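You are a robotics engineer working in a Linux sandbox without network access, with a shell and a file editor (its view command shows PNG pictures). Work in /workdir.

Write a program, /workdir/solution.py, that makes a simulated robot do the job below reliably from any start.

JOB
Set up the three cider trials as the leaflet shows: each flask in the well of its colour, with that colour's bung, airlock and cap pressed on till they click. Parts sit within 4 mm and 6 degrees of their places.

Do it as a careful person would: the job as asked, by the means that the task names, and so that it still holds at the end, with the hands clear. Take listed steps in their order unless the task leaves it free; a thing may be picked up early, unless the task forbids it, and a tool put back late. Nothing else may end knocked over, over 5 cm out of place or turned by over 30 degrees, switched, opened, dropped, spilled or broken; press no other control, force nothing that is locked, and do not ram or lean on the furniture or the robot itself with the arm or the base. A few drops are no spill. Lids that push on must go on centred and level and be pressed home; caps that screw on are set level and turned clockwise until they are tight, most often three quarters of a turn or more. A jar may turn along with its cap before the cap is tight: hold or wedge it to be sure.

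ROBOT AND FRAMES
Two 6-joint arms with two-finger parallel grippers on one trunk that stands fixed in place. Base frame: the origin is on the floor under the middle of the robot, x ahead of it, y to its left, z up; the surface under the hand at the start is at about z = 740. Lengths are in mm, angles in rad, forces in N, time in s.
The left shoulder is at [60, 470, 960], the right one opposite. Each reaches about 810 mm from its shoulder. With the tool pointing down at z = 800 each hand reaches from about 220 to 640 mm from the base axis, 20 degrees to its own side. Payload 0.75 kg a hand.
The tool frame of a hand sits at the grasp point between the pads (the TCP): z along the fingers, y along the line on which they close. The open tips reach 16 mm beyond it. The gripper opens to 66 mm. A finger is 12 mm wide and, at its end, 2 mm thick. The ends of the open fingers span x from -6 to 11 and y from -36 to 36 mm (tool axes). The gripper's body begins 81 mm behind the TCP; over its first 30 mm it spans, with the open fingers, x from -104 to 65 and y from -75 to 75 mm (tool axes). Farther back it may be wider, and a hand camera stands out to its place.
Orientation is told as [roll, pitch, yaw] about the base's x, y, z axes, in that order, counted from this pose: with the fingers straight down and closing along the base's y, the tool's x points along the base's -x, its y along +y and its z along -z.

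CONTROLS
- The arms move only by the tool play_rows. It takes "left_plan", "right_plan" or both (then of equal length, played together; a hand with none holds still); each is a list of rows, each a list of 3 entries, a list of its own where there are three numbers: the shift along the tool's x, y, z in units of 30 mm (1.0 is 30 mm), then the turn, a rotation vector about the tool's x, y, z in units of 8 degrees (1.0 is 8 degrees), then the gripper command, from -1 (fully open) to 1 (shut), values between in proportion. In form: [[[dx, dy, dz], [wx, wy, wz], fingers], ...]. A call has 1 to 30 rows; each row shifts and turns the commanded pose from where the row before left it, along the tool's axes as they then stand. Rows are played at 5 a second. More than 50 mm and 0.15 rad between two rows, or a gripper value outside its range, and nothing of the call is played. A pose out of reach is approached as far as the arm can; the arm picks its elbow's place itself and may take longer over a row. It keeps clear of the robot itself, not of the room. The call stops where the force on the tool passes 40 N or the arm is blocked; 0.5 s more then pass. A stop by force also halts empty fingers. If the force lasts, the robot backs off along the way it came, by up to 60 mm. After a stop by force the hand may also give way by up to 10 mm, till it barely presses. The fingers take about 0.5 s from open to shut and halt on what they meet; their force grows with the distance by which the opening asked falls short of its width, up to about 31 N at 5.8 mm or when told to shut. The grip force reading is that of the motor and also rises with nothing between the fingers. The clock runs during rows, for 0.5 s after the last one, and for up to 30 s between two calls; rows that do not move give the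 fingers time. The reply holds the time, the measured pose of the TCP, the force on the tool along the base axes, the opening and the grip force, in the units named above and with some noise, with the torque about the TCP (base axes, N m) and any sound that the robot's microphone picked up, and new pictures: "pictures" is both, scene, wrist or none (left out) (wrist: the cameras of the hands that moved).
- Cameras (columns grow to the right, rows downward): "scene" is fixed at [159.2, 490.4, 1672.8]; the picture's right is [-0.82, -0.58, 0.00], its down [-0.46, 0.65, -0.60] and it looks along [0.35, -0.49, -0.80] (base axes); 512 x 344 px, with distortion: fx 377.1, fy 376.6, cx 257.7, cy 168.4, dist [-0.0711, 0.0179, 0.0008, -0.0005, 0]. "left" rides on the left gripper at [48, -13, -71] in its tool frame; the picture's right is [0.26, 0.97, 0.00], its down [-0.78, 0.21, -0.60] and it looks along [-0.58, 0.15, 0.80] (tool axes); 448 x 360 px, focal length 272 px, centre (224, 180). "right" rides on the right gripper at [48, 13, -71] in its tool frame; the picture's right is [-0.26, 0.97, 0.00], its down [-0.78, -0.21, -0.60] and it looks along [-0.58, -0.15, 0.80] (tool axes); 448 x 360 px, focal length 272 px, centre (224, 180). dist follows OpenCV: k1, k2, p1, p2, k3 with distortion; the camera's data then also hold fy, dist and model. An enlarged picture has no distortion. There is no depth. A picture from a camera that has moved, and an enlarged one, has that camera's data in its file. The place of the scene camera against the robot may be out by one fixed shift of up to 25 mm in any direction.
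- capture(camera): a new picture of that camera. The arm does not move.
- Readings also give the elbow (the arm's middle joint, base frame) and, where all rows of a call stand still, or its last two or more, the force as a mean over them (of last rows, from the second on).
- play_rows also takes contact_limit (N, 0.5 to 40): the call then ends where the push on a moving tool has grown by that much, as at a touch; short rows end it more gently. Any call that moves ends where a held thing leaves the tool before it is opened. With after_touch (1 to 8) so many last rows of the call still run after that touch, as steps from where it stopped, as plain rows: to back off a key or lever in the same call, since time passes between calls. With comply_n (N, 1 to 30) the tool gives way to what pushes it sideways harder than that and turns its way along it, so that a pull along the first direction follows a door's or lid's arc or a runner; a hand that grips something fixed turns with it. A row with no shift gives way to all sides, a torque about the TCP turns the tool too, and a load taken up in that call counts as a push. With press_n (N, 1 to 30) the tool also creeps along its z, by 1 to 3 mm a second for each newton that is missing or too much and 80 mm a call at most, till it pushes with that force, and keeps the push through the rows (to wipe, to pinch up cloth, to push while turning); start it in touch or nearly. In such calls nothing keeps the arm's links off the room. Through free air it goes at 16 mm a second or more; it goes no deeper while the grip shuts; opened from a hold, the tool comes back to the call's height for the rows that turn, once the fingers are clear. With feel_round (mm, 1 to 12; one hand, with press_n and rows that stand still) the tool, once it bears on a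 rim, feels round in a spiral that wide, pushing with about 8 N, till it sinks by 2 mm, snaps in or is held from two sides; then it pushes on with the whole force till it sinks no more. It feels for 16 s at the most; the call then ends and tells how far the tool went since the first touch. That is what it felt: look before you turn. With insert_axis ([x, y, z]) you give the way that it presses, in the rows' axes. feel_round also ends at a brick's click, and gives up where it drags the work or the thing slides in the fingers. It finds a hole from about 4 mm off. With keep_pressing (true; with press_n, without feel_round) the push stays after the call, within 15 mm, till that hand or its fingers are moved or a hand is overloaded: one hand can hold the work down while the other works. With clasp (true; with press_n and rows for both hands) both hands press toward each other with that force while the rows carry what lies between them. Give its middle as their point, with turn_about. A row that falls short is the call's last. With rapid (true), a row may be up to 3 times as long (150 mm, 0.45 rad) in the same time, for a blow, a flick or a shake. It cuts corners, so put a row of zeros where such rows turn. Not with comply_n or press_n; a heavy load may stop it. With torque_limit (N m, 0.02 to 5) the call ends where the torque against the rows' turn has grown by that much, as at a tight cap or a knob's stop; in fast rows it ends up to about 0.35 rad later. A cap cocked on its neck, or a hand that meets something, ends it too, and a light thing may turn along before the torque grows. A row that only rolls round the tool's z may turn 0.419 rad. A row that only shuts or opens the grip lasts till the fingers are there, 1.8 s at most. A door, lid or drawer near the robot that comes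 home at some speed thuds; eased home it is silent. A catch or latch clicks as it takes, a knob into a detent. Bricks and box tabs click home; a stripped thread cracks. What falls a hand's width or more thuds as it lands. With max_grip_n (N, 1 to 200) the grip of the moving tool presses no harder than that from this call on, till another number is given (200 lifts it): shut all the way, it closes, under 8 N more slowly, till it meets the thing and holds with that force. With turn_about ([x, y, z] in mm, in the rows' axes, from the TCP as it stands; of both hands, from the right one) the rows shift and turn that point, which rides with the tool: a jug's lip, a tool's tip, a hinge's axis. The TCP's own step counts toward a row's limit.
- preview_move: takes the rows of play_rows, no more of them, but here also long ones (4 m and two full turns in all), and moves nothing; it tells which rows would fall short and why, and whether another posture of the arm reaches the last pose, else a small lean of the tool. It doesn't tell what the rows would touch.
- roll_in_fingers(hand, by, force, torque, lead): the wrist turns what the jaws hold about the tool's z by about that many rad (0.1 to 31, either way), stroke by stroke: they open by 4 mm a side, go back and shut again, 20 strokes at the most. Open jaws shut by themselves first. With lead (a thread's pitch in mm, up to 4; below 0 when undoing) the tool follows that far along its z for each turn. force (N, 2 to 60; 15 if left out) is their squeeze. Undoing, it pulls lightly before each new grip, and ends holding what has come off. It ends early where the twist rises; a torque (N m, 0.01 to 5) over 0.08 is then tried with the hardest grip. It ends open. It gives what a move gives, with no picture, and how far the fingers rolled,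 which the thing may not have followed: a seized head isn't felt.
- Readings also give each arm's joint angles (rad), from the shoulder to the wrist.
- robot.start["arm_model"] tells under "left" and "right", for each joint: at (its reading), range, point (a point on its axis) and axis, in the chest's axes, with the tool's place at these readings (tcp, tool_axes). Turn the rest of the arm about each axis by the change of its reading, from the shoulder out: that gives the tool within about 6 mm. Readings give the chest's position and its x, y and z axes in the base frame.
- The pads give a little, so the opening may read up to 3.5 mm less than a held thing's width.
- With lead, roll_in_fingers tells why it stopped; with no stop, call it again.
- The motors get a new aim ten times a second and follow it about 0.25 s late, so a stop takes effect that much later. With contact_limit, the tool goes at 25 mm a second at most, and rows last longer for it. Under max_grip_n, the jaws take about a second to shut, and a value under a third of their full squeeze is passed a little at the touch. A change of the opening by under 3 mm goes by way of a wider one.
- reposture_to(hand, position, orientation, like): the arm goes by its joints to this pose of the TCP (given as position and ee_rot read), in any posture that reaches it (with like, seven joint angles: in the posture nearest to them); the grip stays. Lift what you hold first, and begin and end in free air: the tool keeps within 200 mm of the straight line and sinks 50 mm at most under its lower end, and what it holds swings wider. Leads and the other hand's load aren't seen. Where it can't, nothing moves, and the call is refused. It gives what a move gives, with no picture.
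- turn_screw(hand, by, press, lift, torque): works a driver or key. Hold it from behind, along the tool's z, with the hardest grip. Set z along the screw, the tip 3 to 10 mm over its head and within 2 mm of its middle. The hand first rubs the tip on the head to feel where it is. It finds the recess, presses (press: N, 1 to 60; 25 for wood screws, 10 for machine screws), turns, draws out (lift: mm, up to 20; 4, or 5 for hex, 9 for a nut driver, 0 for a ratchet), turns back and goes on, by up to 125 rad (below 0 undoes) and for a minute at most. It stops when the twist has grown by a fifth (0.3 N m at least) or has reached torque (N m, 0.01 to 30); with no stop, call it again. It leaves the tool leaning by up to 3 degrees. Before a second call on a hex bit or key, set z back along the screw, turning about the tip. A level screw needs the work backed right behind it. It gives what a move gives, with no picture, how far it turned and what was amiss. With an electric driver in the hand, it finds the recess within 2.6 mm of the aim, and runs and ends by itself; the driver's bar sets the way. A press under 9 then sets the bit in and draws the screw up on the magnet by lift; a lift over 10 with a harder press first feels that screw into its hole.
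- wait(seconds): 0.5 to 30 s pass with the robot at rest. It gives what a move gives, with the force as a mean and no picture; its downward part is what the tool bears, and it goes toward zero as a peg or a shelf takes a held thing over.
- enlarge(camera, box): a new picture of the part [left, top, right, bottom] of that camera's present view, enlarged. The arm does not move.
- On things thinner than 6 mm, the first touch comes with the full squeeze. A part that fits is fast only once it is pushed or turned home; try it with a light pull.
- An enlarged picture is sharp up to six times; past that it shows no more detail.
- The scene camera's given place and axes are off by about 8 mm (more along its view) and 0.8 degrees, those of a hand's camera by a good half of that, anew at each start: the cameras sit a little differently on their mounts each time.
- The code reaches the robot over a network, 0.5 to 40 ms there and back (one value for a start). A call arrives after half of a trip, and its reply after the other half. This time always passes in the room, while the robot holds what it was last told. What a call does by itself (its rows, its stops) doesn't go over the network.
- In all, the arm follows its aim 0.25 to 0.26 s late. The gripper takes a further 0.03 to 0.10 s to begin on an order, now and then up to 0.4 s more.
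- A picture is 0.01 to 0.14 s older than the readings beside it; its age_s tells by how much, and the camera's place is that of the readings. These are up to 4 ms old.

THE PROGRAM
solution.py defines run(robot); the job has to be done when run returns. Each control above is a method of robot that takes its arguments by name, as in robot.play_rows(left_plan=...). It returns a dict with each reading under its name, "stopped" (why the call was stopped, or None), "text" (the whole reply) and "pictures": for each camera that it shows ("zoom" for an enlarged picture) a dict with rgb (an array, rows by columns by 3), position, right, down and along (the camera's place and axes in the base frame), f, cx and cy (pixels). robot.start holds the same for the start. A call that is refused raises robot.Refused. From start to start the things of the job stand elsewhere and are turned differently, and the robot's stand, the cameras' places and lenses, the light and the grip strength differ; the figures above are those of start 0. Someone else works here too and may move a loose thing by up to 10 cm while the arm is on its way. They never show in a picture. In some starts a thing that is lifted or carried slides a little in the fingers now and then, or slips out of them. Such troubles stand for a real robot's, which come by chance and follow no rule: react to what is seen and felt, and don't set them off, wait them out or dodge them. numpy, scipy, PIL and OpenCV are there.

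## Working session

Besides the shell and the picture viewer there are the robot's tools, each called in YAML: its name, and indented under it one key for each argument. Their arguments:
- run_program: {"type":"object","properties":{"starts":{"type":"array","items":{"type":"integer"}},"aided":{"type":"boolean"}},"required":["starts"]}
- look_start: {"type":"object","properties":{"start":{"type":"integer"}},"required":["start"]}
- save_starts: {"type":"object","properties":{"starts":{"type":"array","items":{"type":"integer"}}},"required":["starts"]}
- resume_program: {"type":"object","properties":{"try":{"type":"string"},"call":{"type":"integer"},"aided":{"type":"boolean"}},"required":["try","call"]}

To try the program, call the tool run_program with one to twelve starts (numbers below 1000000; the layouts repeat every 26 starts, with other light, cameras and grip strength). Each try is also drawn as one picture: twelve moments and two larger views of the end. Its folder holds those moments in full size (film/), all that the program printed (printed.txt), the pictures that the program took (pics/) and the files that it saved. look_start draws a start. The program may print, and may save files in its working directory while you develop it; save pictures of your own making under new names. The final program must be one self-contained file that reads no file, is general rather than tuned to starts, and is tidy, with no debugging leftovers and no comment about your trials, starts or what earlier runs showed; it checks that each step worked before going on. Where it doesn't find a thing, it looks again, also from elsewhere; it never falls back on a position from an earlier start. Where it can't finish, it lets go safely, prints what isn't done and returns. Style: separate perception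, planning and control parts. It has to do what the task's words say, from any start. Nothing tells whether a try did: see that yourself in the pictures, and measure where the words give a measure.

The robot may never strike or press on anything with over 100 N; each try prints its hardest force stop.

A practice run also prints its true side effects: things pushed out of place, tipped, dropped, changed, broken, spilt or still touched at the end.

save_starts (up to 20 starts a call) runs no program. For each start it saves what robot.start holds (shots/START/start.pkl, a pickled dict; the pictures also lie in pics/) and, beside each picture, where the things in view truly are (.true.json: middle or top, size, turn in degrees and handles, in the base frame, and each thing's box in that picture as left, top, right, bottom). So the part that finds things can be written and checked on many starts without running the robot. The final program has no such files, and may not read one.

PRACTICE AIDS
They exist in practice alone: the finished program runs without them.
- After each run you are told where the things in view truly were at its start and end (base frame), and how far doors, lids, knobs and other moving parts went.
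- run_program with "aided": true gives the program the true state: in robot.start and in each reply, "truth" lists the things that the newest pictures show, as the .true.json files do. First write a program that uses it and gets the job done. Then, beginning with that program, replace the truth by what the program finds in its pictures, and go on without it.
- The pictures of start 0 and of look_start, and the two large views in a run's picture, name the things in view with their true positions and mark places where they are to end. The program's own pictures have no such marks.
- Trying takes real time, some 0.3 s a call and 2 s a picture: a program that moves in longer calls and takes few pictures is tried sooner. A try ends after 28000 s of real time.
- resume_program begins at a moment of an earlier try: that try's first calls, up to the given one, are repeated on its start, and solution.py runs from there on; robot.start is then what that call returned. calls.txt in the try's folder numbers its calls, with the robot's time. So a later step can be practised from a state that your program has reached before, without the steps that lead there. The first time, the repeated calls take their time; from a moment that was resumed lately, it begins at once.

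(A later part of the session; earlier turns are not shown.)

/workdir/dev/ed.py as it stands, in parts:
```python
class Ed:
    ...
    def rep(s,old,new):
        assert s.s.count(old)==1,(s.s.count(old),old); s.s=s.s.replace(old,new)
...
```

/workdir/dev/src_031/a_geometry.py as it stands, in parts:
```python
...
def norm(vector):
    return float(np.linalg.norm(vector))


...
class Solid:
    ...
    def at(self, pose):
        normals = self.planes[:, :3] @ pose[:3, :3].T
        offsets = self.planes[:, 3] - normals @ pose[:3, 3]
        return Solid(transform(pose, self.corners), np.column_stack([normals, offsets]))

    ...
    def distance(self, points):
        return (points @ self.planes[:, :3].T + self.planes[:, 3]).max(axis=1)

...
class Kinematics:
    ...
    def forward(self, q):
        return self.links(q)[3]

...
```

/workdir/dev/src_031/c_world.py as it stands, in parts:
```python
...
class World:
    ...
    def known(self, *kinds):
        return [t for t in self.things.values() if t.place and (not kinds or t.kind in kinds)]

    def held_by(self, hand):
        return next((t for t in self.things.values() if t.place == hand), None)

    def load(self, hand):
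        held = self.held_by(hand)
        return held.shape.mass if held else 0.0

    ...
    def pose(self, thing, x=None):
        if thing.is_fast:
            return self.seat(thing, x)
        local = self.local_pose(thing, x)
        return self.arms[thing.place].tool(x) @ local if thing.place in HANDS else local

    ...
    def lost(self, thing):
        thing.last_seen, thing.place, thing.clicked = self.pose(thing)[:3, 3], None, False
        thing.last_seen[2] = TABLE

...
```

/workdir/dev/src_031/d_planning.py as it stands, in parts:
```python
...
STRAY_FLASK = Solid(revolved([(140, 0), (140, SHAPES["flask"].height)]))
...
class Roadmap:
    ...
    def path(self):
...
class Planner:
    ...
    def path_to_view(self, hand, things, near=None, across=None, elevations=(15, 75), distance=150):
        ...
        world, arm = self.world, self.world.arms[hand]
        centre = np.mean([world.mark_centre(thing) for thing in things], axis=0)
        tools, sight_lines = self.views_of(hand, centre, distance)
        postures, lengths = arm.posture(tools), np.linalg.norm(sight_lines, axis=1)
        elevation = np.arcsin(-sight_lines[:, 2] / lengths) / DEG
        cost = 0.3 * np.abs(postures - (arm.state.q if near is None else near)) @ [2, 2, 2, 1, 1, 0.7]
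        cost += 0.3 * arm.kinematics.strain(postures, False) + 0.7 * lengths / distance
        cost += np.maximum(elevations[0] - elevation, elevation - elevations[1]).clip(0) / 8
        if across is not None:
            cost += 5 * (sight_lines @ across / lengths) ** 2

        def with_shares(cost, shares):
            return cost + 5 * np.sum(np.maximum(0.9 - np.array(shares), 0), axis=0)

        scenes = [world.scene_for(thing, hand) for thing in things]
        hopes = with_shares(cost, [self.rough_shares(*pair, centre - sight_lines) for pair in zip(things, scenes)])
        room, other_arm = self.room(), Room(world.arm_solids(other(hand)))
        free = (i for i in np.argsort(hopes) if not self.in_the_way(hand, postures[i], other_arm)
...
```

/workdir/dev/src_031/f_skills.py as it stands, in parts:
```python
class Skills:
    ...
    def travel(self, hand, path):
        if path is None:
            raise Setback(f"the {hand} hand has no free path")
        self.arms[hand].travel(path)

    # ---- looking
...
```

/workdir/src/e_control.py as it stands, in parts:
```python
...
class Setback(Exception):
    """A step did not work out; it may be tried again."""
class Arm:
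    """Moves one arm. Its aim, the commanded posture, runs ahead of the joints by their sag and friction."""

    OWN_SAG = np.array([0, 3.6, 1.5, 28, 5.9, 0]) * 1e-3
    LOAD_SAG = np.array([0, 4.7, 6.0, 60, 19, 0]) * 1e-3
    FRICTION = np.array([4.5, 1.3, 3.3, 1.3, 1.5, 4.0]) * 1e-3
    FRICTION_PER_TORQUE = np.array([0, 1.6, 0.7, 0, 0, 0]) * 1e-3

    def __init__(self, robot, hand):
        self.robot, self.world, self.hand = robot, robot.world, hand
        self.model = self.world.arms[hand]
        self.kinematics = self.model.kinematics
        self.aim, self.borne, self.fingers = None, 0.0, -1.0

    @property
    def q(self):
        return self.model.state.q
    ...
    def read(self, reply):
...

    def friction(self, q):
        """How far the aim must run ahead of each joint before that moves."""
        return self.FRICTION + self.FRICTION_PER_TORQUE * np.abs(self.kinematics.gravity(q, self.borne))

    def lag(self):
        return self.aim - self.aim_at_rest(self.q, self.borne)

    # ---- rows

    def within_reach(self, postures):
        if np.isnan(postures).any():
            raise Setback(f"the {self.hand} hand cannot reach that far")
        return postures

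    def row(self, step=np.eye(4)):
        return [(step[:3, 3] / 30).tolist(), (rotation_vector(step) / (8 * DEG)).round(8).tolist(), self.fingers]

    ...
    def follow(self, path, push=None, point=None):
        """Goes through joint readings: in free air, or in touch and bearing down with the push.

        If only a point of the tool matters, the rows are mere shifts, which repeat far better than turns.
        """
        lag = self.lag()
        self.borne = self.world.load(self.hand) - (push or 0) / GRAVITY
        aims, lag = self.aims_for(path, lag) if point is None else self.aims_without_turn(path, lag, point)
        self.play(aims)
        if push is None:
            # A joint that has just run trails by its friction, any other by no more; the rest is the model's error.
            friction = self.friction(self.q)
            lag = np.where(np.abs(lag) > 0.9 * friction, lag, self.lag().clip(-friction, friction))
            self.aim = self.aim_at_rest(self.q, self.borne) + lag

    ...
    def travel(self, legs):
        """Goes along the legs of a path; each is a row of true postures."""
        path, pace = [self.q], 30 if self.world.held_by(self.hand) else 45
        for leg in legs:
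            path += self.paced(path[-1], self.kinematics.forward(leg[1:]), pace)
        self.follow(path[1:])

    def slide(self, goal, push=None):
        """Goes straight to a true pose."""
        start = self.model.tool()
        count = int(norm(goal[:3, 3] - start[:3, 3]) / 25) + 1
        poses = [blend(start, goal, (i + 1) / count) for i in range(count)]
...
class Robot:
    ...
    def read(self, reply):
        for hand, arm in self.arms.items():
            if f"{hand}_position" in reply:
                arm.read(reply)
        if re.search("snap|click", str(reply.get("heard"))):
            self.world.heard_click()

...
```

```bash
cd /workdir && cat dev/ed.py && cat dev/rec.py && cat dev/full.py dev/drop.py dev/build.py
```

```text
class Ed:
    def __init__(s,n): import glob; s.p=glob.glob(f'/workdir/src/{n}_*.py')[0] if len(n)==1 else n; s.s=open(s.p).read()
    def __enter__(s): return s
    def __exit__(s,t,*a):
        if t is None: open(s.p,'w').write(s.s)
    def rep(s,old,new):
        assert s.s.count(old)==1,(s.s.count(old),old); s.s=s.s.replace(old,new)
    def all(s,old,new):
        assert old in s.s,old; s.s=s.s.replace(old,new)
    def between(s,a,b,new):
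        i=s.s.index(a); j=s.s.index(b,i) if b else len(s.s); s.s=s.s[:i]+new+s.s[j:]
import pickle, time
np.set_printoptions(suppress=True,precision=2,linewidth=200)
class Recorder:
    def __init__(s,robot):
        s._r=robot; s.start=robot.start; s.Refused=robot.Refused; s.log=[]; s.truth={}; s.f=open('log.pkl','wb'); s.add('start',{},robot.start); s.log[0]=('start',{},robot.start)
    def add(s,name,k,r):
        for t in r.get('truth') or []: s.truth[t['name']]=t
        pickle.dump((name,k,r),s.f); s.f.flush(); s.log.append((name,None,None)); s.last=r if 'left_position' in r else s.last
    def __getattr__(s,name):
        def f(**k):
            r=getattr(s._r,name)(**k); s.add(name,k,r); return r
        return f
    def save(s): s.f.close()
NAMES={'sweet cider flask':('flask','red'),'sharp cider flask':('flask','green'),'bitter cider flask':('flask','blue'),'airlock stand':('stand','wood')}
for _k in ('bung','airlock','cap'):
    for _c in COLOURS: NAMES[f'{_c} {_k}']=(_k,_c)
def note(*a):
    print(*a,file=open('notes.txt','a'))
def errors(world,truth):
    out=[]
    for n,t in truth.items():
        if n not in NAMES: continue
        th=world.things[NAMES[n]]
        if not th.place: out.append(f'{th}:MISSING'); continue
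        P=world.pose(th); c=transform(P,UP*th.shape.height/2); e=c-t['centre']; s=f'{th.colour[0]}{th.kind[0]}:{norm(e):.0f}'
        if th.kind=='airlock' and t['tilt']>45: s+=f'@{(azimuth_of(P[:3,2])/DEG-t["yaw"]+180)%180-90:.0f}'
        out.append(s)
    return ' '.join(out)
def freeze(o):
    "plain-data snapshot of a world"
    w=o
    return dict(mishaps=list(w.mishaps),x=w.estimate.x.copy(),cov=w.estimate.cov.copy(),leaflet=None if w.leaflet is None else w.leaflet.corners,
        things={k:{a:b for a,b in vars(t).items()} for k,t in w.things.items()},
        arms={h:dict(gains=a.gains,state=dict(vars(a.state))) for h,a in w.arms.items()})
def thaw(w,d):
    w.estimate.x,w.estimate.cov=d['x'].copy(),d['cov'].copy(); w.leaflet=None if d['leaflet'] is None else Solid(d['leaflet'])
    w.mishaps=list(d.get('mishaps',[]))
    for k,t in d['things'].items(): vars(w.things[k]).update(t)
    for h,a in d['arms'].items(): w.arms[h].gains=a['gains']; w.arms[h].state=ArmState(**a['state'])
    return w
def rel_err(world,truth,thing):
    "estimated and true offset of a thing's middle from its support's"
    def name(t): return next((n for n,k in NAMES.items() if k==(t.kind,t.colour)),None)
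    def mid(t): return transform(world.pose(t),UP*t.shape.height/2)
    s=world.support(thing); t=truth.get(name(thing)); u=truth.get(name(s))
    out=f'{thing}: est-true {mid(thing)-t["centre"]} tilt est {angle_between(world.pose(thing)[:3,2],UP)/DEG:.1f} true {t["tilt"]} over seat {world.pose(thing)[:3,3]-world.seat(thing)[:3,3]}' if t else ''
    if t and u: out+=f' true rel {np.array(t["centre"])-u["centre"]} est rel {mid(thing)-mid(s)}'
    return out
def checkpoint(sk,robot,name,**extra):
    pickle.dump(dict(random=sk.planner.random.bit_generator.state,world=freeze(sk.world),arms={h:(a.aim,a.fingers,a.borne) for h,a in sk.arms.items()},start=vars(robot).get('first') or robot.log[0][2],**extra),open(f'cp_{name}.pkl','wb'))
    note('CHECKPOINT',name,'after call',len(robot.log)-1)
def trace(cls,name,fmt):
    f=getattr(cls,name)
    def g(s,*a,**k):
        r=f(s,*a,**k); note(f'[{len(REC.log)-1}]',fmt(s,r,*a,**k)); return r
    setattr(cls,name,g)
def off(s,goal):
    T=s.model.tool(); return f'{T[:3,3]-goal[:3,3]} {rotation_vector(T@inverse(goal))/DEG}'
def F(s): return np.array(REC.last[s.hand+'_force'])
trace(Arm,'slide',lambda s,r,goal,push=None,**k:f'slide {s.hand} off {off(s,goal)} F {F(s)} push {push}')
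trace(Arm,'shift',lambda s,r,goal,point,push:f'slide {s.hand} off {transform(s.model.tool(),point)-transform(goal,point)} F {F(s)} push {push}')
trace(Arm,'travel',lambda s,r,ps,**k:f'travel {s.hand} n={len(ps)} to {s.model.tool()[:3,3].round()} z {s.model.tool()[:3,2]} off {off(s,s.kinematics.forward(ps[-1][-1]))}')
trace(Arm,'set_opening',lambda s,r,o,**k:f'open {s.hand} {o:.0f} -> {s.opening}')
trace(Arm,'relax',lambda s,r:f'relax {s.hand} F {F(s)}')
_settle,_follow=Arm.settle,Arm.follow
def _n(s,goal,point,tol):
    def f(s,*a,**k):
        _follow(s,*a,**k); note(f'[{len(REC.log)-1}] settle {s.hand} miss {transform(s.model.tool(),point)-transform(goal,point)} F {F(s)} bend {s.q[2]-s.kinematics.crank:.2f}')
    Arm.follow=f
    try: _settle(s,goal,point,tol)
    finally: Arm.follow=_follow
Arm.settle=_n
trace(Skills,'look_closely',lambda s,r,h,ts,**k:f'close {h} '+' | '.join(f'{t}={v}' for t,v in r.items())+'  '+(rel_err(s.world,REC.truth,ts[0]) if ts[0].place and ts[0].kind in STACK and s.world.support(ts[0]).place else ''))
trace(Skills,'look_around',lambda s,r,h:f'around {h} '+' '.join(f'{t.colour[0]}{t.kind[0]}{"+" if v else "-"}' for t,v in r.items() if v is not None))
def resume(robot,path):
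    cp=pickle.load(open(path,'rb'))
    now=robot.start; robot.first=cp['start']; robot.start=cp['start']
    sk=Skills(robot); thaw(sk.world,cp['world'])
    for h,(lag,f,*b) in cp['arms'].items(): sk.arms[h].aim,sk.arms[h].fingers,sk.arms[h].borne=lag,f,(b or [0.0])[0]
    robot.start=now; sk.robot.read(now)
    return sk,cp
def said(r):
    "the reply's text without the routine readings"
    return ' / '.join(l for l in r['text'].split('\n') if not any(l.startswith(p) for p in ('left_','right_','chest','clock')))[:400]
import traceback
def wrap(cls,name,before=None,after=None):
    f=getattr(cls,name)
    def g(s,*a,**k):
        if before: before(s,*a,**k)
        try: r=f(s,*a,**k)
        except Setback as e:
            if not getattr(e,'noted',0): note(f'[{len(REC.log)-1}] SETBACK in {name}:',e); e.noted=1; STAT.append(f'{len(REC.log)-1}:{e}')
            raise
        if after: after(s,r,*a,**k)
        return r
    setattr(cls,name,g)
STAT=[]
def _inst(s,t):
    note(f'=== install {t} t={time.time()-T0:.0f}s'); checkpoint(s.skills,REC,f'{len(REC.log)-1}_{t.colour}_{t.kind}')
wrap(Job,'install',_inst); wrap(Job,'bring_forward',lambda s,t:(note(f'=== forward {t} t={time.time()-T0:.0f}s'),checkpoint(s.skills,REC,f'{len(REC.log)-1}_fw_{t.colour}_{t.kind}'))); wrap(Skills,'set_down',lambda s,t,st:(note(f'set_down {t} at {st.pose[:3,3].round()}'),STAT.append(f'relay {t.colour[0]}{t.kind[0]}')))
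wrap(Skills,'survey',None,lambda s,r:(note('survey',sum(n in('capture','enlarge') for n,_,_ in REC.log),f'{time.time()-T0:.0f}s',errors(s.world,REC.truth),s.world.leaflet is not None),checkpoint(s,REC,'survey')))
wrap(Skills,'take',lambda s,t,st:note(f'take {t} {st.hand} cost {st.cost:.2f} widths {np.array(st.grip.widths)} sq {st.grip.square} q {st.q} open {st.opening:.0f} at {st.pose[:3,3].round()} z {st.tool[:3,2]}'))
wrap(Skills,'put_home',lambda s,t,st:note(f'put_home {t} cost {st.cost:.2f} open {st.opening:.0f} z {st.tool[:3,2]}'))
wrap(Skills,'press',None,lambda s,r,t:(note(f'press {t} {r} {s.world.off_seat(t)}'),r or STAT.append(f'{len(REC.log)-1}:noclick {t}')))
trace(Robot,'call',lambda s,r,c,**k:'') if 0 else None
_call=Robot.call
def _c(s,c,**k):
    r=_call(s,c,**k)
    if r.get('heard') or r.get('stopped'): note(f'[{len(REC.log)-1}] heard {r.get("heard")} stopped {r.get("stopped")}')
    return r
Robot.call=_c
_do=Job.do
def _d(s):
    try: _do(s)
    except Exception: note(traceback.format_exc()); STAT.append('CRASH'); raise
Job.do=_d
_run=run
def run(robot):
    global REC,T0
    REC=robot=Recorder(robot); T0=time.time()
    try: _run(robot)
    except Exception: note(traceback.format_exc()); STAT.append('CRASH')
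    finally:
        print(f'{time.time()-T0:.0f}s',len(robot.log),'calls;',' | '.join(x[:48] for x in STAT)[:900])
        note(f'END {time.time()-T0:.0f}s cpu {time.process_time():.0f}s',len(robot.log),'calls;',' | '.join(STAT)); robot.save()
FLASKPICS=False
def tumble(job,t,target,rng):
    sk,w,pl=job.skills,job.world,job.planner
    def plan(t): return best_transfer(pl.site_of(t,pl.room(without=[t]),grips=[g for g in GRIPS[t.kind] if abs(g.pose[2,2])<0.75]))
    tr=sk.approach(t,plan)
    if not tr: return
    sk.take(t,tr.take); h=t.place; arm=sk.arms[h]; room=pl.room()
    spots=[p[:3,3] for p,c in pl.free_spots(t,room) if c==0 and p[0,3]>300 and room.gap(p[None,:3,3]+[0,0,10],100)>75]
    loc=w.local_pose(t); opts=[]
    for _ in range(60000):
        R=Rotation.random(random_state=rng).as_matrix()
        if abs(angle_between(R@loc[:3,2],UP)/DEG-target)>7 or abs(R[2,1])>0.3: continue
        p=spots[rng.integers(len(spots))]+UP*rng.uniform(30,110)
        q=arm.model.posture(make_pose(p,R))
        if np.isfinite(q).all() and room.clearance(arm.kinematics,q,66)>10 and not pl.in_the_way(h,q): opts.append((p[2]+30*arm.kinematics.strain(q,False),q))
    opts.sort(key=lambda o:o[0]); note('drop options',len(opts))
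    path=next(filter(None,(pl.route(h,q) for _,q in opts[:10])),None)
    if path is None: return job.empty_hands()
    sk.travel(h,path); note('drop',t,'tilt',angle_between(w.pose(t)[:3,2],UP)/DEG,'at',w.pose(t)[:3,3])
    w.lost(t); arm.set_opening(66); arm.borne=0.0
    job.back_off(h)
    name=f'{t.colour} {t.kind}'
    def view(c,el,dist):
        tools,lines=pl.views_of(h,c,dist); qs=arm.model.posture(tools); L=np.linalg.norm(lines,axis=1)
        cost=np.abs(np.arcsin(-lines[:,2]/L)/DEG-el)/8+np.abs(L/dist-1)*4+arm.kinematics.strain(qs,False)+rng.uniform(0,1,len(L))
        for i in np.argsort(cost)[:60]:
            if pl.room().clearance(arm.kinematics,qs[i],66)>30 and tools[i][2,3]>790 and not pl.in_the_way(h,qs[i]) and (path:=pl.route(h,qs[i])):
                sk.travel(h,path); pic=sk.robot.picture(h); w.observe(pic,[x for x in w.known() if x is not t]); return True
    view(t.last_seen,60,330)
    for el,d in ((45,300),(70,160),(45,160)):
        tt=REC.truth[name]; c=np.array(tt['centre'])
        if view(c,el,d):
            win=pl.window(h,c+box(*[(-32,32)]*3))
            if win: sk.robot.picture(h,win)
            note(f'[{len(REC.log)-1}] tumbled',name,REC.truth[name]); checkpoint(sk,REC,f'{len(REC.log)-1}_tv')
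    t.place='table'; t.base=make_pose(np.array(REC.truth[name]['centre'])-UP*10); w.estimate.fade(t.numbers,0,np.ones(5)); return t
def _run(robot):
    job=Job(robot); job.skills.survey(); rng=np.random.default_rng(int(job.skills.arms['left'].q[0]*1e6)%1000); done=[]
    for (kind,colour),target in zip(itertools.product(('cap','bung'),COLOURS),(140,135,92,140,90,110)):
        try: done.append(tumble(job,job.world.things[kind,colour],target,rng))
        except Setback as e: note('SETBACK',e); [job.back_off(h) for h in HANDS]; job.empty_hands()
    for t in filter(None,done): job.world.lost(t)
    checkpoint(job.skills,REC,'tumbled')
import sys,glob
parts=sorted(glob.glob('/workdir/src/[a-z]_*.py'))+[f'/workdir/dev/{n}.py' for n in sys.argv[1:]]
open('/workdir/solution.py','w').write('\n\n'.join(open(p).read().strip('\n')+'\n' for p in parts))
```

```bash
cd /workdir && sed -n 60,290p src/a_geometry.py
```

```text
    i, j = (axis + 1) % 3, (axis + 2) % 3
    matrices = np.zeros(np.shape(angles) + (3, 3))
    matrices[..., axis, axis] = 1
    matrices[..., i, i] = matrices[..., j, j] = np.cos(angles)
    matrices[..., j, i] = np.sin(angles)
    matrices[..., i, j] = -matrices[..., j, i]
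    return matrices


turn_x, turn_y, turn_z = (functools.partial(turn_about, axis) for axis in range(3))


def make_pose(position=np.zeros(3), axes=np.eye(3)):
    pose = np.zeros(np.broadcast_shapes(np.shape(position)[:-1], axes.shape[:-2]) + (4, 4))
    pose[..., :3, :3], pose[..., :3, 3], pose[..., 3, 3] = axes, position, 1
    return pose


def inverse(pose):
    return make_pose(-pose[:3, :3].T @ pose[:3, 3], pose[:3, :3].T)


def transform(pose, points):
    return points @ pose[:3, :3].T + pose[:3, 3]


def shifted(pose, shift):
    return make_pose(pose[..., :3, 3] + shift, pose[..., :3, :3])


def blend(start, end, share):
    turn = rotation(share * rotation_vector(end @ inverse(start)))
    return make_pose(start[:3, 3] + share * (end[:3, 3] - start[:3, 3]), turn @ start[:3, :3])


def angle_between(a, b):
    return float(np.arctan2(norm(np.cross(a, b)), a @ b))


def shortest_turn(a, b):
    """The rotation that takes direction a to direction b."""
    axis = np.cross(a, b)
    return rotation(axis / max(norm(axis), 1e-9) * angle_between(a, b))


def leaning(azimuth, tilt):
    """Tool axes with the fingers leaning from straight down towards the azimuth."""
    return turn_z(azimuth) @ turn_y(-tilt) @ FINGERS_DOWN


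def tipped(azimuth, tilt):
    """Axes of a thing whose z is tipped from the vertical towards the azimuth; on its side, its y is up."""
    return turn_z(azimuth + np.pi / 2) @ turn_x(tilt)


def is_lying(pose):
    return abs(pose[2, 2]) < 0.7


def azimuth_of(vector):
    return float(np.arctan2(vector[1], vector[0]))


def circle(radius, z, count):
    angles = np.linspace(0, 2 * np.pi, count, endpoint=False)
    return np.stack([radius * np.cos(angles), radius * np.sin(angles), np.full(count, z)], axis=1)


def revolved(profile, count=16):
    return np.vstack([circle(radius, z, count) for radius, z in profile])


def box(xs, ys, zs):
    return np.array(list(itertools.product(xs, ys, zs)), float)


class Solid:
    """A convex body, given by its corners."""

    def __init__(self, corners, planes=None):
        if planes is None:
            planes = np.unique(ConvexHull(corners).equations.round(5), axis=0)
        self.corners, self.planes = corners, planes
        self.centre = corners.mean(axis=0)
        self.radius = np.linalg.norm(corners - self.centre, axis=1).max()
        self.top = corners[:, 2].max()

    def at(self, pose):
        normals = self.planes[:, :3] @ pose[:3, :3].T
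        offsets = self.planes[:, 3] - normals @ pose[:3, 3]
        return Solid(transform(pose, self.corners), np.column_stack([normals, offsets]))

    def grown(self, margin):
        return Solid(self.corners, self.planes - [0, 0, 0, margin])

    def distance(self, points):
        return (points @ self.planes[:, :3].T + self.planes[:, 3]).max(axis=1)

    def hides(self, eye, points, margin):
        """Which lines of sight pass through the body grown by the margin."""
        start = self.planes[:, :3] @ eye + self.planes[:, 3] - margin
        slope = (points - eye) @ self.planes[:, :3].T
        crossing = -start / np.where(np.abs(slope) < 1e-9, 1e-9, slope)
        enter = np.where(slope < 0, crossing, 0).max(axis=1)
        leave = np.where(slope >= 0, crossing, 1).min(axis=1)
        return np.maximum(enter, 0) < np.minimum(leave, 1)

    def surface(self, spacing):
        """Points spread over the faces, about the given distance apart."""
        points = [self.corners]
        for a, b, c in self.corners[ConvexHull(self.corners).simplices]:
            steps = int(np.ceil(max(norm(a - b), norm(b - c), norm(c - a)) / spacing * 2))
            points += [[a + (b - a) * i / steps + (c - a) * j / steps]
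                       for i in range(steps + 1) for j in range(steps + 1 - i)]
        points = np.vstack(points)
        _, first = np.unique(np.round(points / spacing), axis=0, return_index=True)
        return points[np.union1d(first, np.arange(len(self.corners)))]


class Shape:
    """A kind of thing, with z along its axis from its foot: its body and its coloured parts."""

    def __init__(self, body, marks=(), height=0.0, width=0.0, mass=0.0):
        self.body = [Solid(corners) for corners in body]
        self.marks = list(marks)
        self.height, self.width, self.mass = height, width, mass
        self.skin = np.vstack([solid.surface(12) for solid in self.body] or [np.zeros((1, 3))])


PLUG, HEAD = [(10.5, 0), (12.4, 6), (12.4, 15)], [(17, 15), (17, 28), (16, 29)]
STEM, COLLAR = [(3, 0), (3.8, 4), (3.8, 14)], [(7.8, 14), (7.8, 30)]
CUP, BELL = [(8, 30), (16, 34.5), (16, 76)], [(10.5, 44), (10.5, 61), (8.5, 64)]
LID = [(19.5, 0), (19.5, 14.5), (18.5, 16)]
BELLY, NECK = [(40, 0), (40, 80), (18, 98)], [(18, 98), (18, 130)]
BAND_RADIUS, BAND_HEIGHTS, FOAM_HEIGHT = 40.2, (35.0, 60.0), 73.0
RING_RADII = (44.3, 50.4)
BLOCK = box((-26, 26), (-10, 10), (-85, 85))
LEAFLET_WIDTH, LEAFLET_HEIGHT, LEAFLET_DEPTH, LEAFLET_LEAN = 420.0, 265.0, 193.0, 27 * DEG
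RACK_HEIGHT, RACK_REACH, WELL_DEPTH = 32.5, 58.0, 22.5

SHAPES = {
    "flask": Shape([revolved(BELLY), revolved(NECK)],
                   [revolved([(BAND_RADIUS, z) for z in BAND_HEIGHTS], 36)], 130, 36, 0.5),
    "bung": Shape([revolved(PLUG), revolved(HEAD)],
                  [revolved(PLUG, 36), revolved(HEAD, 36)], 29, 34, 0.02),
    "airlock": Shape([revolved(STEM), revolved(COLLAR), revolved(CUP)],
                     [revolved(STEM, 24), revolved(COLLAR, 24)], 76, 32, 0.02),
    "cap": Shape([revolved(LID)], [revolved(LID, 36)], 16, 39, 0.01),
    "well": Shape([], [circle(RING_RADII[1], 0, 36)]),
    "stand": Shape([BLOCK], [BLOCK]),
}
PARTS = ("bung", "airlock", "cap")
STACK = ("flask",) + PARTS
# The tilts (degrees) in which each kind of thing comes to rest on a level floor; the usual one is first.
RESTING_TILTS = {"flask": (0,), "bung": (0, 68, 90, 180), "airlock": (90, 180), "cap": (0, 90, 180),
                 "well": (0,), "stand": (90,)}
SEAT_HEIGHT = {"flask": -WELL_DEPTH, "bung": 116.5, "airlock": 14.5, "cap": 66.0}
SEAT_DEPTH = {"flask": WELL_DEPTH, "bung": 13.5, "airlock": 14.5, "cap": 10.0}


def rest_height(kind, pose):
    """How high over its floor the origin of a thing lies that is turned like the pose."""
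    return RACK_HEIGHT if kind == "well" else -(SHAPES[kind].skin @ pose[2, :3]).min()


def resting_pose(kind, position, azimuth=0.0, floor=TABLE, tilt=None):
    axes = tipped(azimuth, (RESTING_TILTS[kind][0] if tilt is None else tilt) * DEG)
    return make_pose([position[0], position[1], floor + rest_height(kind, axes)], axes)


def come_to_rest(kind, pose, floor=TABLE):
    """The resting pose that is most like the given one."""
    tilt = min(RESTING_TILTS[kind], key=lambda tilt: abs(tilt * DEG - angle_between(pose[:3, 2], UP)))
    return resting_pose(kind, pose[:3, 3], azimuth_of(pose[:3, 2]), floor, tilt)


def azimuths_for(tilt, count):
    """The directions that are worth trying for a round thing with that tilt."""
    return np.arange(count if 0 < tilt < 180 else 1) * 2 * np.pi / count


# The hand in its tool frame. A finger is given from its pad outwards, along +y.
TIP_Z, TIP_X = 14.7, (-0.3, 9.1)
FINGER_END = np.array([(x, y, TIP_Z) for x in TIP_X for y in (-0.35, 2.6)]
                      + [(-12.6, 2.6, -24), (20.5, 2.6, -24), (-12.6, 17.3, -24), (17.5, 17.3, -24)])
FINGER_ROOT = np.vstack([FINGER_END[4:], box((-29, 31), (3, 28), (-50, -58)),
                         box((-24, 24), (3, 26), (-80,))])
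FINGER = [Solid(FINGER_END), Solid(FINGER_ROOT)]
HAND_BODY = [Solid(corners) for corners in (
    box((-25, 25), (-75, 75), (-102, -80)),
    box((-28, 28), (-26, 26), (-225, -102)),
    np.vstack([box((-104, -70), (-25, 25), (-135, -104)), box((-60, -25), (-25, 25), (-146, -120))]),
    np.vstack([box((44, 68), (-27, 27), (-82,)), box((56,), (-27, 27), (-94, -70)),
               box((25,), (-10, 10), (-98, -88))]))]
FINGER_SKIN = np.vstack([FINGER[0].surface(6), FINGER[1].surface(14)])
BODY_SKIN = np.vstack([solid.surface(16) for solid in HAND_BODY])
FOREARM_RADIUS = 38.0


def finger_frames(opening):
    """The frames of the two fingers in the tool frame; the second one is mirrored."""
    return [make_pose([0, side * opening / 2, 0], np.diag([1.0, side, 1.0])) for side in (1, -1)]


def finger_solids(tool, opening):
    return [solid.at(tool @ frame) for frame in finger_frames(opening) for solid in FINGER]


def finger_skin(opening):
    skin = FINGER_SKIN + [0, opening / 2, 0]
    return np.vstack([skin, skin * [1, -1, 1]])


def backed_out(tool, distance):
    """The tool raised along its pads, so that open fingers slide past what lies between them."""
    way = UP - tool[..., 2, 1:2] * tool[..., :3, 1]
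    return shifted(tool, distance * way / (np.linalg.norm(way, axis=-1, keepdims=True) + 1e-9))


OPEN_HAND_SKIN = np.vstack([finger_skin(FULL_OPENING), BODY_SKIN])


class Kinematics:
    """One arm. Joints: waist, shoulder, elbow, forearm roll, wrist pitch, wrist roll."""

    TOOL_AXES = np.array([[0.0, 0, 1], [0, 1, 0], [-1, 0, 0]])
    JOINTS = [0, 1, 3, 4, 5, 6]
    END_MARGINS = np.array([0.1, 0.02, 0.1, 0.1, 0.1, 0.1])
    LEAST_WRIST_BEND = 0.22
    LEAST_ELBOW_BEND = 0.26
    MOST_FOREARM_ROLL = 2.0
```

```bash
cd /workdir && python - <<'E'
exec(open('/workdir/dev/ed.py').read())
with Ed('e') as e:
    e.rep('''    FRICTION_PER_TORQUE = np.array([0, 1.6, 0.7, 0, 0, 0]) * 1e-3
''','''    FRICTION_PER_TORQUE = np.array([0, 1.6, 0.7, 0, 0, 0]) * 1e-3
    MOST_MISS = 22.0  # A hand that ends farther than this from where it was sent is held up.
''')
    e.rep('''    # ---- rows
''','''    def got_to(self, q):
        return norm((self.kinematics.forward(q) - self.kinematics.forward(self.q))[:3, 3]) < self.MOST_MISS

    # ---- rows
''')
    e.rep('''        if push is None:
            # A joint''','''        if push is None and self.got_to(path[-1]):
            # A joint''')
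    e.rep('''        """Goes along the legs of a path; each is a row of true postures."""
''','''        """Goes along the legs of a path, each a row of true postures, and back if it is held up; tells which."""
''')
    e.rep('''        self.follow(path[1:])

    def slide''','''        self.follow(path[1:])
        if not (arrived := self.got_to(path[-1])):
            self.follow(path[-2::-1])
        return arrived

    def slide''')
with Ed('f') as e:
    e.rep('''        self.arms[hand].travel(path)
''','''        if not self.arms[hand].travel(path):
            for flask in self.world.loose_flasks():
                self.world.lost(flask)
            raise Setback(f"the {hand} hand was held up on its way")
''')
with Ed('c') as e:
    e.rep('''    def held_by(self, hand):''','''    def loose_flasks(self):
        return [flask for flask in self.known("flask") if flask.place == "table"]

    def held_by(self, hand):''')
with Ed('d') as e:
    e.rep('''        if across is not None:
            cost += 5''','''        # Someone may have moved a loose flask since it was seen, so the hand had better stay above those nearby.
        cost += 1.2 * np.any([STRAY_FLASK.at(world.pose(flask)).distance(tools[:, :3, 3]) < 30
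                              for flask in world.loose_flasks()], axis=0)
        if across is not None:
            cost += 5''')
E
grep -n "def foam_is_elsewhere" -B45 -A28 src/b_perception.py
```

```text
277-        weights = found / (1 + (offsets / (0.5 * span)) ** 2) * 24 / len(points) / (0.2 * span) ** 2
278-        normal = slopes.T @ (slopes * weights[:, None]) + np.diag(spread ** -2.0)
279-        change += np.linalg.solve(normal, slopes.T @ (weights * offsets) - change / spread ** 2)
280-    found &= np.abs(offsets) < tolerance
281-    edges = pixels + normals * (offsets + change[5])[:, None]
282-    vividness = sample(picture.strength[colour], edges - normals * 2.5 * scale).mean()
283-    return Sighting(kind, colour, pose, points[found], normals[found], edges[found],
284-                    scale, change[5], in_sight.mean(), found.mean(), vividness)
285-
286-
287-def shows_colour(kind, colour, pose, picture, camera, scene):
288-    """Whether the picture has a part's colour just inside most of the outline that it would have."""
289-    points, normals, in_sight = outline(kind, pose, picture, camera, scene)
290-    inside = picture.project(camera, transform(pose, points)) - 3 * normals
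291-    return sample(picture.pale[colour], inside[in_sight]).mean() > 0.75
292-
293-
294-def end_looks_right(sighting, picture, camera, strictly):
295-    """Whether that end of a bung or cap which faces the camera is holed, plain or hollow, as it should be.
296-
297-    None if the view is too flat to tell. Only if taken strictly is a cap's top checked for being hollow.
298-    """
299-    slant = angle_between(sighting.pose[:3, 2], camera[:3, 3] - sighting.pose[:3, 3])
300-    if abs(slant - 90 * DEG) < 22 * DEG:
301-        return None
302-    on_top = slant < 90 * DEG
303-
304-    def shades(*radii):
305-        rings = revolved([(radius, SHAPES[sighting.kind].height * on_top) for radius in radii])
306-        return sample(picture.value, picture.project(camera, transform(sighting.pose, rings)))
307-
308-    holed = np.percentile(shades(1, 3), 25) < 0.8 * np.median(shades(11 if on_top else 7.5))
309-    darkest, brightest = np.percentile(shades(7.5, 10, 12, 14), [10, 90])
310-    hollow = darkest < 0.7 * brightest
311-    if sighting.kind == "bung":
312-        return bool(holed)
313-    return bool(not (holed or strictly and hollow) if on_top else hollow)
314-
315-
316-def shows_foam(sighting, picture, camera):
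317-    """Whether the foam on the cider is where a sighted flask would have it."""
318-    pixels = picture.project(camera, transform(sighting.pose, revolved([(14, FOAM_HEIGHT), (28, FOAM_HEIGHT)])))
319-    return (sample(picture.masks["foam"], pixels) * picture.contains(pixels)).mean() > 0.45
320-
321-
322:def foam_is_elsewhere(pose, picture, camera):
323-    """Whether a picture from close above a flask in that pose lacks the rim of its foam, and not for glare."""
324-    inner, outer = (picture.project(camera, transform(pose, circle(radius, FOAM_HEIGHT, 72))) for radius in (27, 46))
325-    framed = picture.contains(inner) & picture.contains(outer)
326-    if framed.sum() < 8:
327-        return False
328-    inner, outer = inner[framed], outer[framed]
329-    within, without = (np.column_stack([sample(plane, ring) for plane in cv2.split(picture.rgb)])
330-                       for ring in (inner, outer))
331-    differs = np.linalg.norm(without - np.median(within, axis=0), axis=1) > 30
332-    return np.mean(np.maximum(sample(picture.masks["foam"], inner) * differs, sample(picture.washed_out, inner))) < 0.4
333-
334-
335-def resting_spread(pose, across, height, tilt):
336-    return np.array([across, across, height, tilt, 0.5 if is_lying(pose) else tilt])
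337-
338-
339-def on_table(position):
340-    return all(low < value < high for value, (low, high) in zip(position, TABLE_AREA))
341-
342-
343-def template_guesses(kind, mask, picture, camera):
344-    """Places where the mask, seen from above, looks most like a well's ring or like the stand."""
345-    cell = 3.0
346-    xs, ys = (np.arange(low, high, cell) for low, high in TABLE_AREA)
347-    z = TABLE + {"well": RACK_HEIGHT, "stand": 17}[kind]
348-    grid = np.stack(np.meshgrid(xs, ys, [z], indexing="ij"), axis=-1)[:, :, 0]
349-    pixels = picture.project(camera, grid)
350-    above = sample(mask, pixels) * picture.contains(pixels)
```

```bash
cd /workdir && sed -n 1,290p src/b_perception.py
```

```text
# ======================================================================================
# Perception
# ======================================================================================

class Lens:
    """How a camera's view maps to its picture."""

    def __init__(self, data):
        self.focal, self.centre = data["f"], np.array([data["cx"], data["cy"]])
        self.size = np.array(data["rgb"].shape[1::-1])

    def project(self, camera, points):
        local = (points - camera[:3, 3]) @ camera[:3, :3]
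        return self.centre + self.focal * local[..., :2] / np.maximum(local[..., 2:], 1.0)

    def rays(self, camera, pixels):
        flat = (np.atleast_2d(pixels) - self.centre) / self.focal
        return np.column_stack([flat, np.ones(len(flat))]) @ camera[:3, :3].T

    def on_plane(self, camera, pixel, z):
        """Where the pixel's ray meets the level plane, or None."""
        ray = self.rays(camera, pixel)[0]
        length = (z - camera[2, 3]) / min(ray[2], -1e-6)
        return camera[:3, 3] + ray * length if 0 < length < 1200 else None

    def contains(self, pixels, border=3):
        return np.all((pixels > border) & (pixels < self.size - border), axis=-1)


class Picture(Lens):
    """A hand camera's picture, with the arms' states when it was taken."""

    def __init__(self, hand, data, states):
        super().__init__(data)
        self.hand, self.states, self.rgb = hand, states, data["rgb"]

    def sort_colours(self, gains):
        """Makes a mask and a map of strength for each colour, and paler masks for glare and lettered labels."""
        smooth = cv2.GaussianBlur((self.rgb * (gains / np.float32(255))).astype(np.float32), (0, 0), 0.6)
        hue, saturation, self.value = cv2.split(cv2.cvtColor(smooth, cv2.COLOR_RGB2HSV))

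        def mask(first_hue, last_hue, least_saturation):
            in_range = (hue - first_hue) % 360 < (last_hue - first_hue) % 360
            return (in_range & (saturation > least_saturation) & (self.value > 0.1)).astype(np.uint8)

        self.washed_out = (self.rgb[..., :2].min(axis=-1) > 245).astype(np.uint8)
        self.masks = {"red": mask(340, 13, 0.38), "green": mask(80, 165, 0.22), "blue": mask(200, 245, 0.36),
                      "wood": mask(18, 44, 0.26), "foam": mask(28, 75, 0.1) | self.washed_out}
        self.pale = {"red": mask(320, 13, 0.2), "green": mask(72, 175, 0.12), "blue": mask(195, 290, 0.2)}
        self.labels = {name: pale & cv2.dilate(self.masks[name], np.ones((21, 21))) for name, pale in self.pale.items()}
        r, g, b = cv2.split(smooth)
        self.strength = {"red": r - 2 * g + b, "green": 2 * g - r - b, "blue": b - (r + g) / 2, "wood": r - b}


def sample(image, pixels):
    return ndimage.map_coordinates(image, [pixels[..., 1] - 0.5, pixels[..., 0] - 0.5],
                                   order=1, mode="nearest", output=np.float32)


def white_balance(images):
    """Gains that make the table grey."""
    pixels = np.vstack([image[::4, ::4].reshape(-1, 3) for image in images]).astype(np.float32)
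    top = pixels.max(axis=1)
    grey = np.median(pixels[(np.ptp(pixels, axis=1) < 0.25 * top) & (top > 80) & (top < 245)], axis=0)
    return np.nan_to_num(grey.mean() / grey, nan=1.0)


def find_edges(mask, strength, pixels, normals, reach):
    """How far along each outward normal the mask ends, and whether it does so within reach."""
    steps = np.arange(-reach - 2, reach + 2.01, 0.5)
    lines = pixels[:, None] + normals[:, None] * steps[None, :, None]
    inside = sample(mask, lines) > 0.5
    leaves = (inside[:, :-1] & ~inside[:, 1:])[:, 4:-4]
    nearest = np.where(leaves, np.abs(steps[4:-5] + 0.25), np.inf).argmin(axis=1) + 4
    window = nearest[:, None] + np.arange(-4, 5)
    fall = np.take_along_axis(-np.diff(sample(strength, lines), axis=1), window, axis=1)
    weight = np.maximum(fall, 0) ** 2 + 1e-9
    return (weight * (steps[window] + 0.25)).sum(axis=1) / weight.sum(axis=1), leaves.any(axis=1)


def polygon_normals(polygon):
    """Outward normals of a convex polygon's sides."""
    sides = np.roll(polygon, -1, axis=0) - polygon
    normals = np.column_stack([sides[:, 1], -sides[:, 0]])
    normals /= np.linalg.norm(normals, axis=1, keepdims=True) + 1e-9
    return normals * np.sign((normals * (polygon - polygon.mean(axis=0))).sum())


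def hull_order(pixels):
    return cv2.convexHull(pixels.astype(np.float32), returnPoints=False)[:, 0]


def covered(hull_pixels, pixels, margin):
    """Which pixels lie within the margin of the convex hull of the others."""
    polygon = hull_pixels[hull_order(hull_pixels)]
    normals = polygon_normals(polygon)
    return (pixels @ normals.T - (polygon * normals).sum(axis=1)).max(axis=1) < margin


def silhouette(sections, project):
    """Points on the outline of a union of convex sections, with its normals in the picture."""
    images = [project(section) for section in sections]
    all_points, all_normals = [], []
    for section, image in zip(sections, images):
        order = hull_order(image)
        corners, polygon = section[order], image[order]
        lengths = np.linalg.norm(np.roll(polygon, -1, axis=0) - polygon, axis=1) + 1e-9
        run = np.concatenate([[0], np.cumsum(lengths)])
        stations = np.linspace(0, run[-1], int(np.clip(run[-1] / 2, 16, 64)), endpoint=False)
        side = np.searchsorted(run, stations, "right") - 1
        share = ((stations - run[side]) / lengths[side])[:, None]
        points = corners[side] * (1 - share) + np.roll(corners, -1, axis=0)[side] * share
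        free = np.ones(len(points), bool)
        for neighbour in images:
            if neighbour is not image:
                free &= ~covered(neighbour, project(points), 0.7)
        all_points.append(points[free])
        all_normals.append(polygon_normals(polygon)[side][free])
    return np.vstack(all_points), np.vstack(all_normals)


def ring_outline(project):
    """Both edges of a well's painted ring."""
    inner, outer = (circle(radius, 0, 40) for radius in RING_RADII)
    normals = [polygon_normals(project(edge)) for edge in (inner, outer)]
    normals = [n + np.roll(n, 1, axis=0) for n in normals]
    normals = np.vstack([-normals[0], normals[1]])
    return np.vstack([inner, outer]), normals / (np.linalg.norm(normals, axis=1, keepdims=True) + 1e-9)


def band_outline(project, eye):
    """The edges of that side of a flask's label which faces the eye."""
    half = np.arccos(min(BAND_RADIUS / max(norm(eye[:2]), 1.0), 0.99))
    low, high = BAND_HEIGHTS

    def on_band(angle, z):
        angle, z = np.broadcast_arrays(azimuth_of(eye) + angle, z)
        return np.column_stack([BAND_RADIUS * np.cos(angle), BAND_RADIUS * np.sin(angle), z])

    arc, post = np.linspace(-0.85, 0.85, 24) * half, np.linspace(low + 3, high - 3, 7)
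    edges = [(on_band(arc, z), on_band(arc + 0.02, z), on_band(arc, (low + high) / 2)) for z in (low, high)]
    edges += [(on_band(a, post), on_band(a, post + 1), on_band(a * 0.7, post)) for a in (-half, half)]
    points, ahead, inward = (np.vstack(part) for part in zip(*edges))
    along = project(ahead) - project(points)
    normals = np.column_stack([along[:, 1], -along[:, 0]]) / (np.linalg.norm(along, axis=1)[:, None] + 1e-9)
    return points, normals * np.sign((normals * (project(points) - project(inward))).sum(axis=1))[:, None]


def airlock_outline(project, eye):
    """Stem and collar, and which of their points the clear cup leaves bare. Seen from the cup's open end,
    the outline is rather that of the bell inside."""
    airlock, (radius, top) = SHAPES["airlock"], CUP[-1]
    points, normals = silhouette(airlock.marks, project)
    bare = ~airlock.body[-1].hides(eye, points, 0.3)
    if eye[2] > top + 20:
        bell, bell_normals = silhouette([revolved(BELL, 36)], project)
        at_mouth = bell + (eye - bell) * (top - bell[:, 2:]) / (eye[2] - bell[:, 2:])
        seen = np.linalg.norm(at_mouth[:, :2], axis=1) < radius - 1.5
        if seen.mean() > 0.25:
            return np.vstack([points[bare], bell[seen]]), np.vstack([normals[bare], bell_normals[seen]]), True
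    return points, normals, bare


@dataclass
class Scene:
    """What can keep a thing's outline from being seen: solids, and parts of its own colour."""
    solids: list
    same_colour: list = field(default_factory=list)


def outline(kind, pose, picture, camera, scene):
    """The outline of a thing's coloured parts: local points, normals, and which are in sight."""
    def project(local):
        return picture.project(camera, transform(pose, local))

    eye, bare = transform(inverse(pose), camera[:3, 3]), True
    if kind == "well":
        points, normals = ring_outline(project)
    elif kind == "flask":
        points, normals = band_outline(project, eye)
        bare = np.arctan2(eye[2] - BAND_HEIGHTS[0], norm(eye[:2]) - BAND_RADIUS) < 68 * DEG
    elif kind == "airlock":
        points, normals, bare = airlock_outline(project, eye)
    else:
        points, normals = silhouette(SHAPES[kind].marks, project)
    pixels, placed = project(points), transform(pose, points)
    in_sight = bare & picture.contains(pixels) & ((placed - camera[:3, 3]) @ camera[:3, 2] > 20)
    ray = placed.mean(axis=0) - camera[:3, 3]
    spread = np.linalg.norm(points - points.mean(axis=0), axis=1).max()
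    for solid in scene.solids:
        towards = solid.centre - camera[:3, 3]
        if norm(towards - ray * np.clip(towards @ ray / (ray @ ray), 0, 1)) < solid.radius + spread + 2:
            in_sight &= ~solid.hides(camera[:3, 3], placed, 0.5)
    for mark in scene.same_colour:
        if np.all((mark - camera[:3, 3]) @ camera[:3, 2] > 20):
            in_sight &= ~covered(picture.project(camera, mark), pixels, 2.0)
    return points, normals, in_sight


def nudged(pose, change):
    """The pose shifted in its parent's frame and tipped about its own x and y."""
    return make_pose(pose[:3, 3] + change[:3], pose[:3, :3] @ rotation([change[3], change[4], 0]))


# The share of an outline that must lie on edges: for a thing that is expected there, and for a new find.
MATCH_TO_TRACK = {"flask": 0.5, "stand": 0.6, "well": 0.7, "bung": 0.62, "airlock": 0.68, "cap": 0.58}
MATCH_TO_FIND = {"flask": 0.6, "stand": 0.7, "well": 0.8, "bung": 0.8, "airlock": 0.8, "cap": 0.8}


@dataclass
class Sighting:
    """A shape fitted to a picture, with the edges that bear it out."""
    kind: str
    colour: str
    pose: np.ndarray
    points: np.ndarray
    normals: np.ndarray
    edges: np.ndarray
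    scale: float
    swelling: float
    in_sight: float
    match: float
    vividness: float

    @property
    def clear(self):
        return self.in_sight > 0.85 and self.scale > 1.3

    @property
    def tumbled(self):
        return self.pose[2, 2] < (-0.7 if self.kind in ("airlock", "stand") else 0.7)

    @property
    def convincing(self):
        flawless = self.match > 0.95 and self.kind in ("bung", "cap")
        return (self.match > MATCH_TO_FIND[self.kind] and self.in_sight > (0.35 if flawless else 0.5)
                and abs(self.swelling) < 0.8 + 0.6 * self.scale and (self.clear or not self.tumbled))

    @property
    def score(self):
        return self.match + 0.25 * self.in_sight + self.vividness - 0.04 * self.tumbled


def fit_outline(kind, colour, guess, spread, reach, picture, camera, scene):
    """Moves the guess, within about its spread, till its outline lies on the picture's edges."""
    middle = transform(guess, SHAPES[kind].marks[-1].mean(axis=0))
    depth = (middle - camera[:3, 3]) @ camera[:3, 2]
    if depth < 40:
        return None
    scale = picture.focal / depth
    mask = picture.labels[colour] if kind == "flask" else picture.masks[colour]
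    if kind in ("flask", "stand"):
        mask = cv2.morphologyEx(mask, cv2.MORPH_CLOSE, np.ones((int(3 * scale) * 2 + 3,) * 2, np.uint8))
    tolerance = max(1.3, (1.6 if kind in ("flask", "stand") else 0.9) * scale)
    reaches = np.geomspace(max(reach * scale, 2 * tolerance), 1.5 * tolerance, 6)
    change, spread = np.zeros(6), np.append(spread, 0.6 + 0.3 * scale)
    for step, span in enumerate([*reaches, tolerance]):
        pose = nudged(guess, change)
        points, normals, in_sight = outline(kind, pose, picture, camera, scene)
        if in_sight.sum() < 8:
            return None
        points, normals = points[in_sight], normals[in_sight]
        pixels = picture.project(camera, transform(pose, points))
        where = picture.strength[colour], pixels + normals * change[5], normals, span
        offsets, found = find_edges(mask, *where)
        if kind in ("bung", "cap"):
            pale_offsets, pale_found = find_edges(picture.pale[colour], *where)
            offsets, found = np.where(found, offsets, pale_offsets), found | pale_found
        if found.sum() < 8:
            return None
        if step == len(reaches):
            break
        slopes = np.column_stack([
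            ((picture.project(camera, transform(nudged(guess, change + d), points)) - pixels)
             * normals).sum(axis=1) / d.sum() for d in np.diag([0.1, 0.1, 0.1, 1e-3, 1e-3, 0])[:5]]
            + [np.ones(len(points))])
        weights = found / (1 + (offsets / (0.5 * span)) ** 2) * 24 / len(points) / (0.2 * span) ** 2
        normal = slopes.T @ (slopes * weights[:, None]) + np.diag(spread ** -2.0)
        change += np.linalg.solve(normal, slopes.T @ (weights * offsets) - change / spread ** 2)
    found &= np.abs(offsets) < tolerance
    edges = pixels + normals * (offsets + change[5])[:, None]
    vividness = sample(picture.strength[colour], edges - normals * 2.5 * scale).mean()
    return Sighting(kind, colour, pose, points[found], normals[found], edges[found],
                    scale, change[5], in_sight.mean(), found.mean(), vividness)


def shows_colour(kind, colour, pose, picture, camera, scene):
    """Whether the picture has a part's colour just inside most of the outline that it would have."""
    points, normals, in_sight = outline(kind, pose, picture, camera, scene)
    inside = picture.project(camera, transform(pose, points)) - 3 * normals
```

```bash
cd /workdir && cat > dev/q7.py <<'E'
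import sys,pickle,numpy as np
exec(open('/workdir/dev/load.py').read())
import pickle
f=open('/workdir/runs/031_start232/log.pkl','rb'); out=[]
for c in range(900):
    n,k,r=pickle.load(f)
    if c>196 and n in('capture','enlarge'):
        p=list(r['pictures'].values())[0]
        d=np.array([666,-330,779])-np.array(p['position'])
        z=d@p['along']; u=p['cx']+p['f']*(d@p['right'])/z; v=p['cy']+p['f']*(d@p['down'])/z
        if z>0 and 70<u<380 and 60<v<250: out.append((round(z),c,round(u),round(v)))
print(sorted(out)[:20])
E
python dev/q7.py; cat dev/load.py
```

```text
[(301, 377, 90, 70), (321, 676, 104, 87), (337, 762, 241, 77), (340, 441, 318, 121), (344, 354, 118, 94), (350, 363, 322, 65), (364, 233, 321, 78), (372, 792, 155, 119), (378, 321, 312, 80), (382, 578, 161, 183), (392, 617, 368, 183), (399, 535, 292, 104), (402, 390, 340, 134), (410, 668, 284, 114), (413, 200, 300, 138), (413, 546, 298, 137), (422, 833, 198, 142), (426, 581, 317, 77), (428, 892, 373, 98), (442, 812, 367, 100)]
import glob,pickle,sys,json,time,os
for _p in sorted(glob.glob('/workdir/src/[a-z]_*.py')): exec(compile(open(_p).read(),_p,'exec'))
np.set_printoptions(suppress=True,precision=2,linewidth=200)
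NAMES={'sweet cider flask':('flask','red'),'sharp cider flask':('flask','green'),'bitter cider flask':('flask','blue'),'airlock stand':('stand','wood')}
for _k in ('bung','airlock','cap'):
    for _c in COLOURS: NAMES[f'{_c} {_k}']=(_k,_c)
def load_log(run):
    f=open(glob.glob(f'/workdir/runs/{run}/log.pkl')[0],'rb'); out=[]
    while True:
        try: x=pickle.load(f)
        except (EOFError,pickle.UnpicklingError): return out
        if isinstance(x,list): return x
        out.append(x)
```

```bash
cd /workdir && cat > dev/q8.py <<'E'
import sys,pickle,numpy as np,cv2
f=open('/workdir/runs/031_start232/log.pkl','rb'); ims=[]
want={377,762,441,578,200,792}
for c in range(800):
    n,k,r=pickle.load(f)
    if c in want: ims.append(list(r['pictures'].values())[0]['rgb'][...,::-1])
cv2.imwrite('dev/m.png',np.vstack([np.hstack(ims[:3]),np.hstack(ims[3:])]))
E
python dev/q8.py
```

```text
(no output)
```

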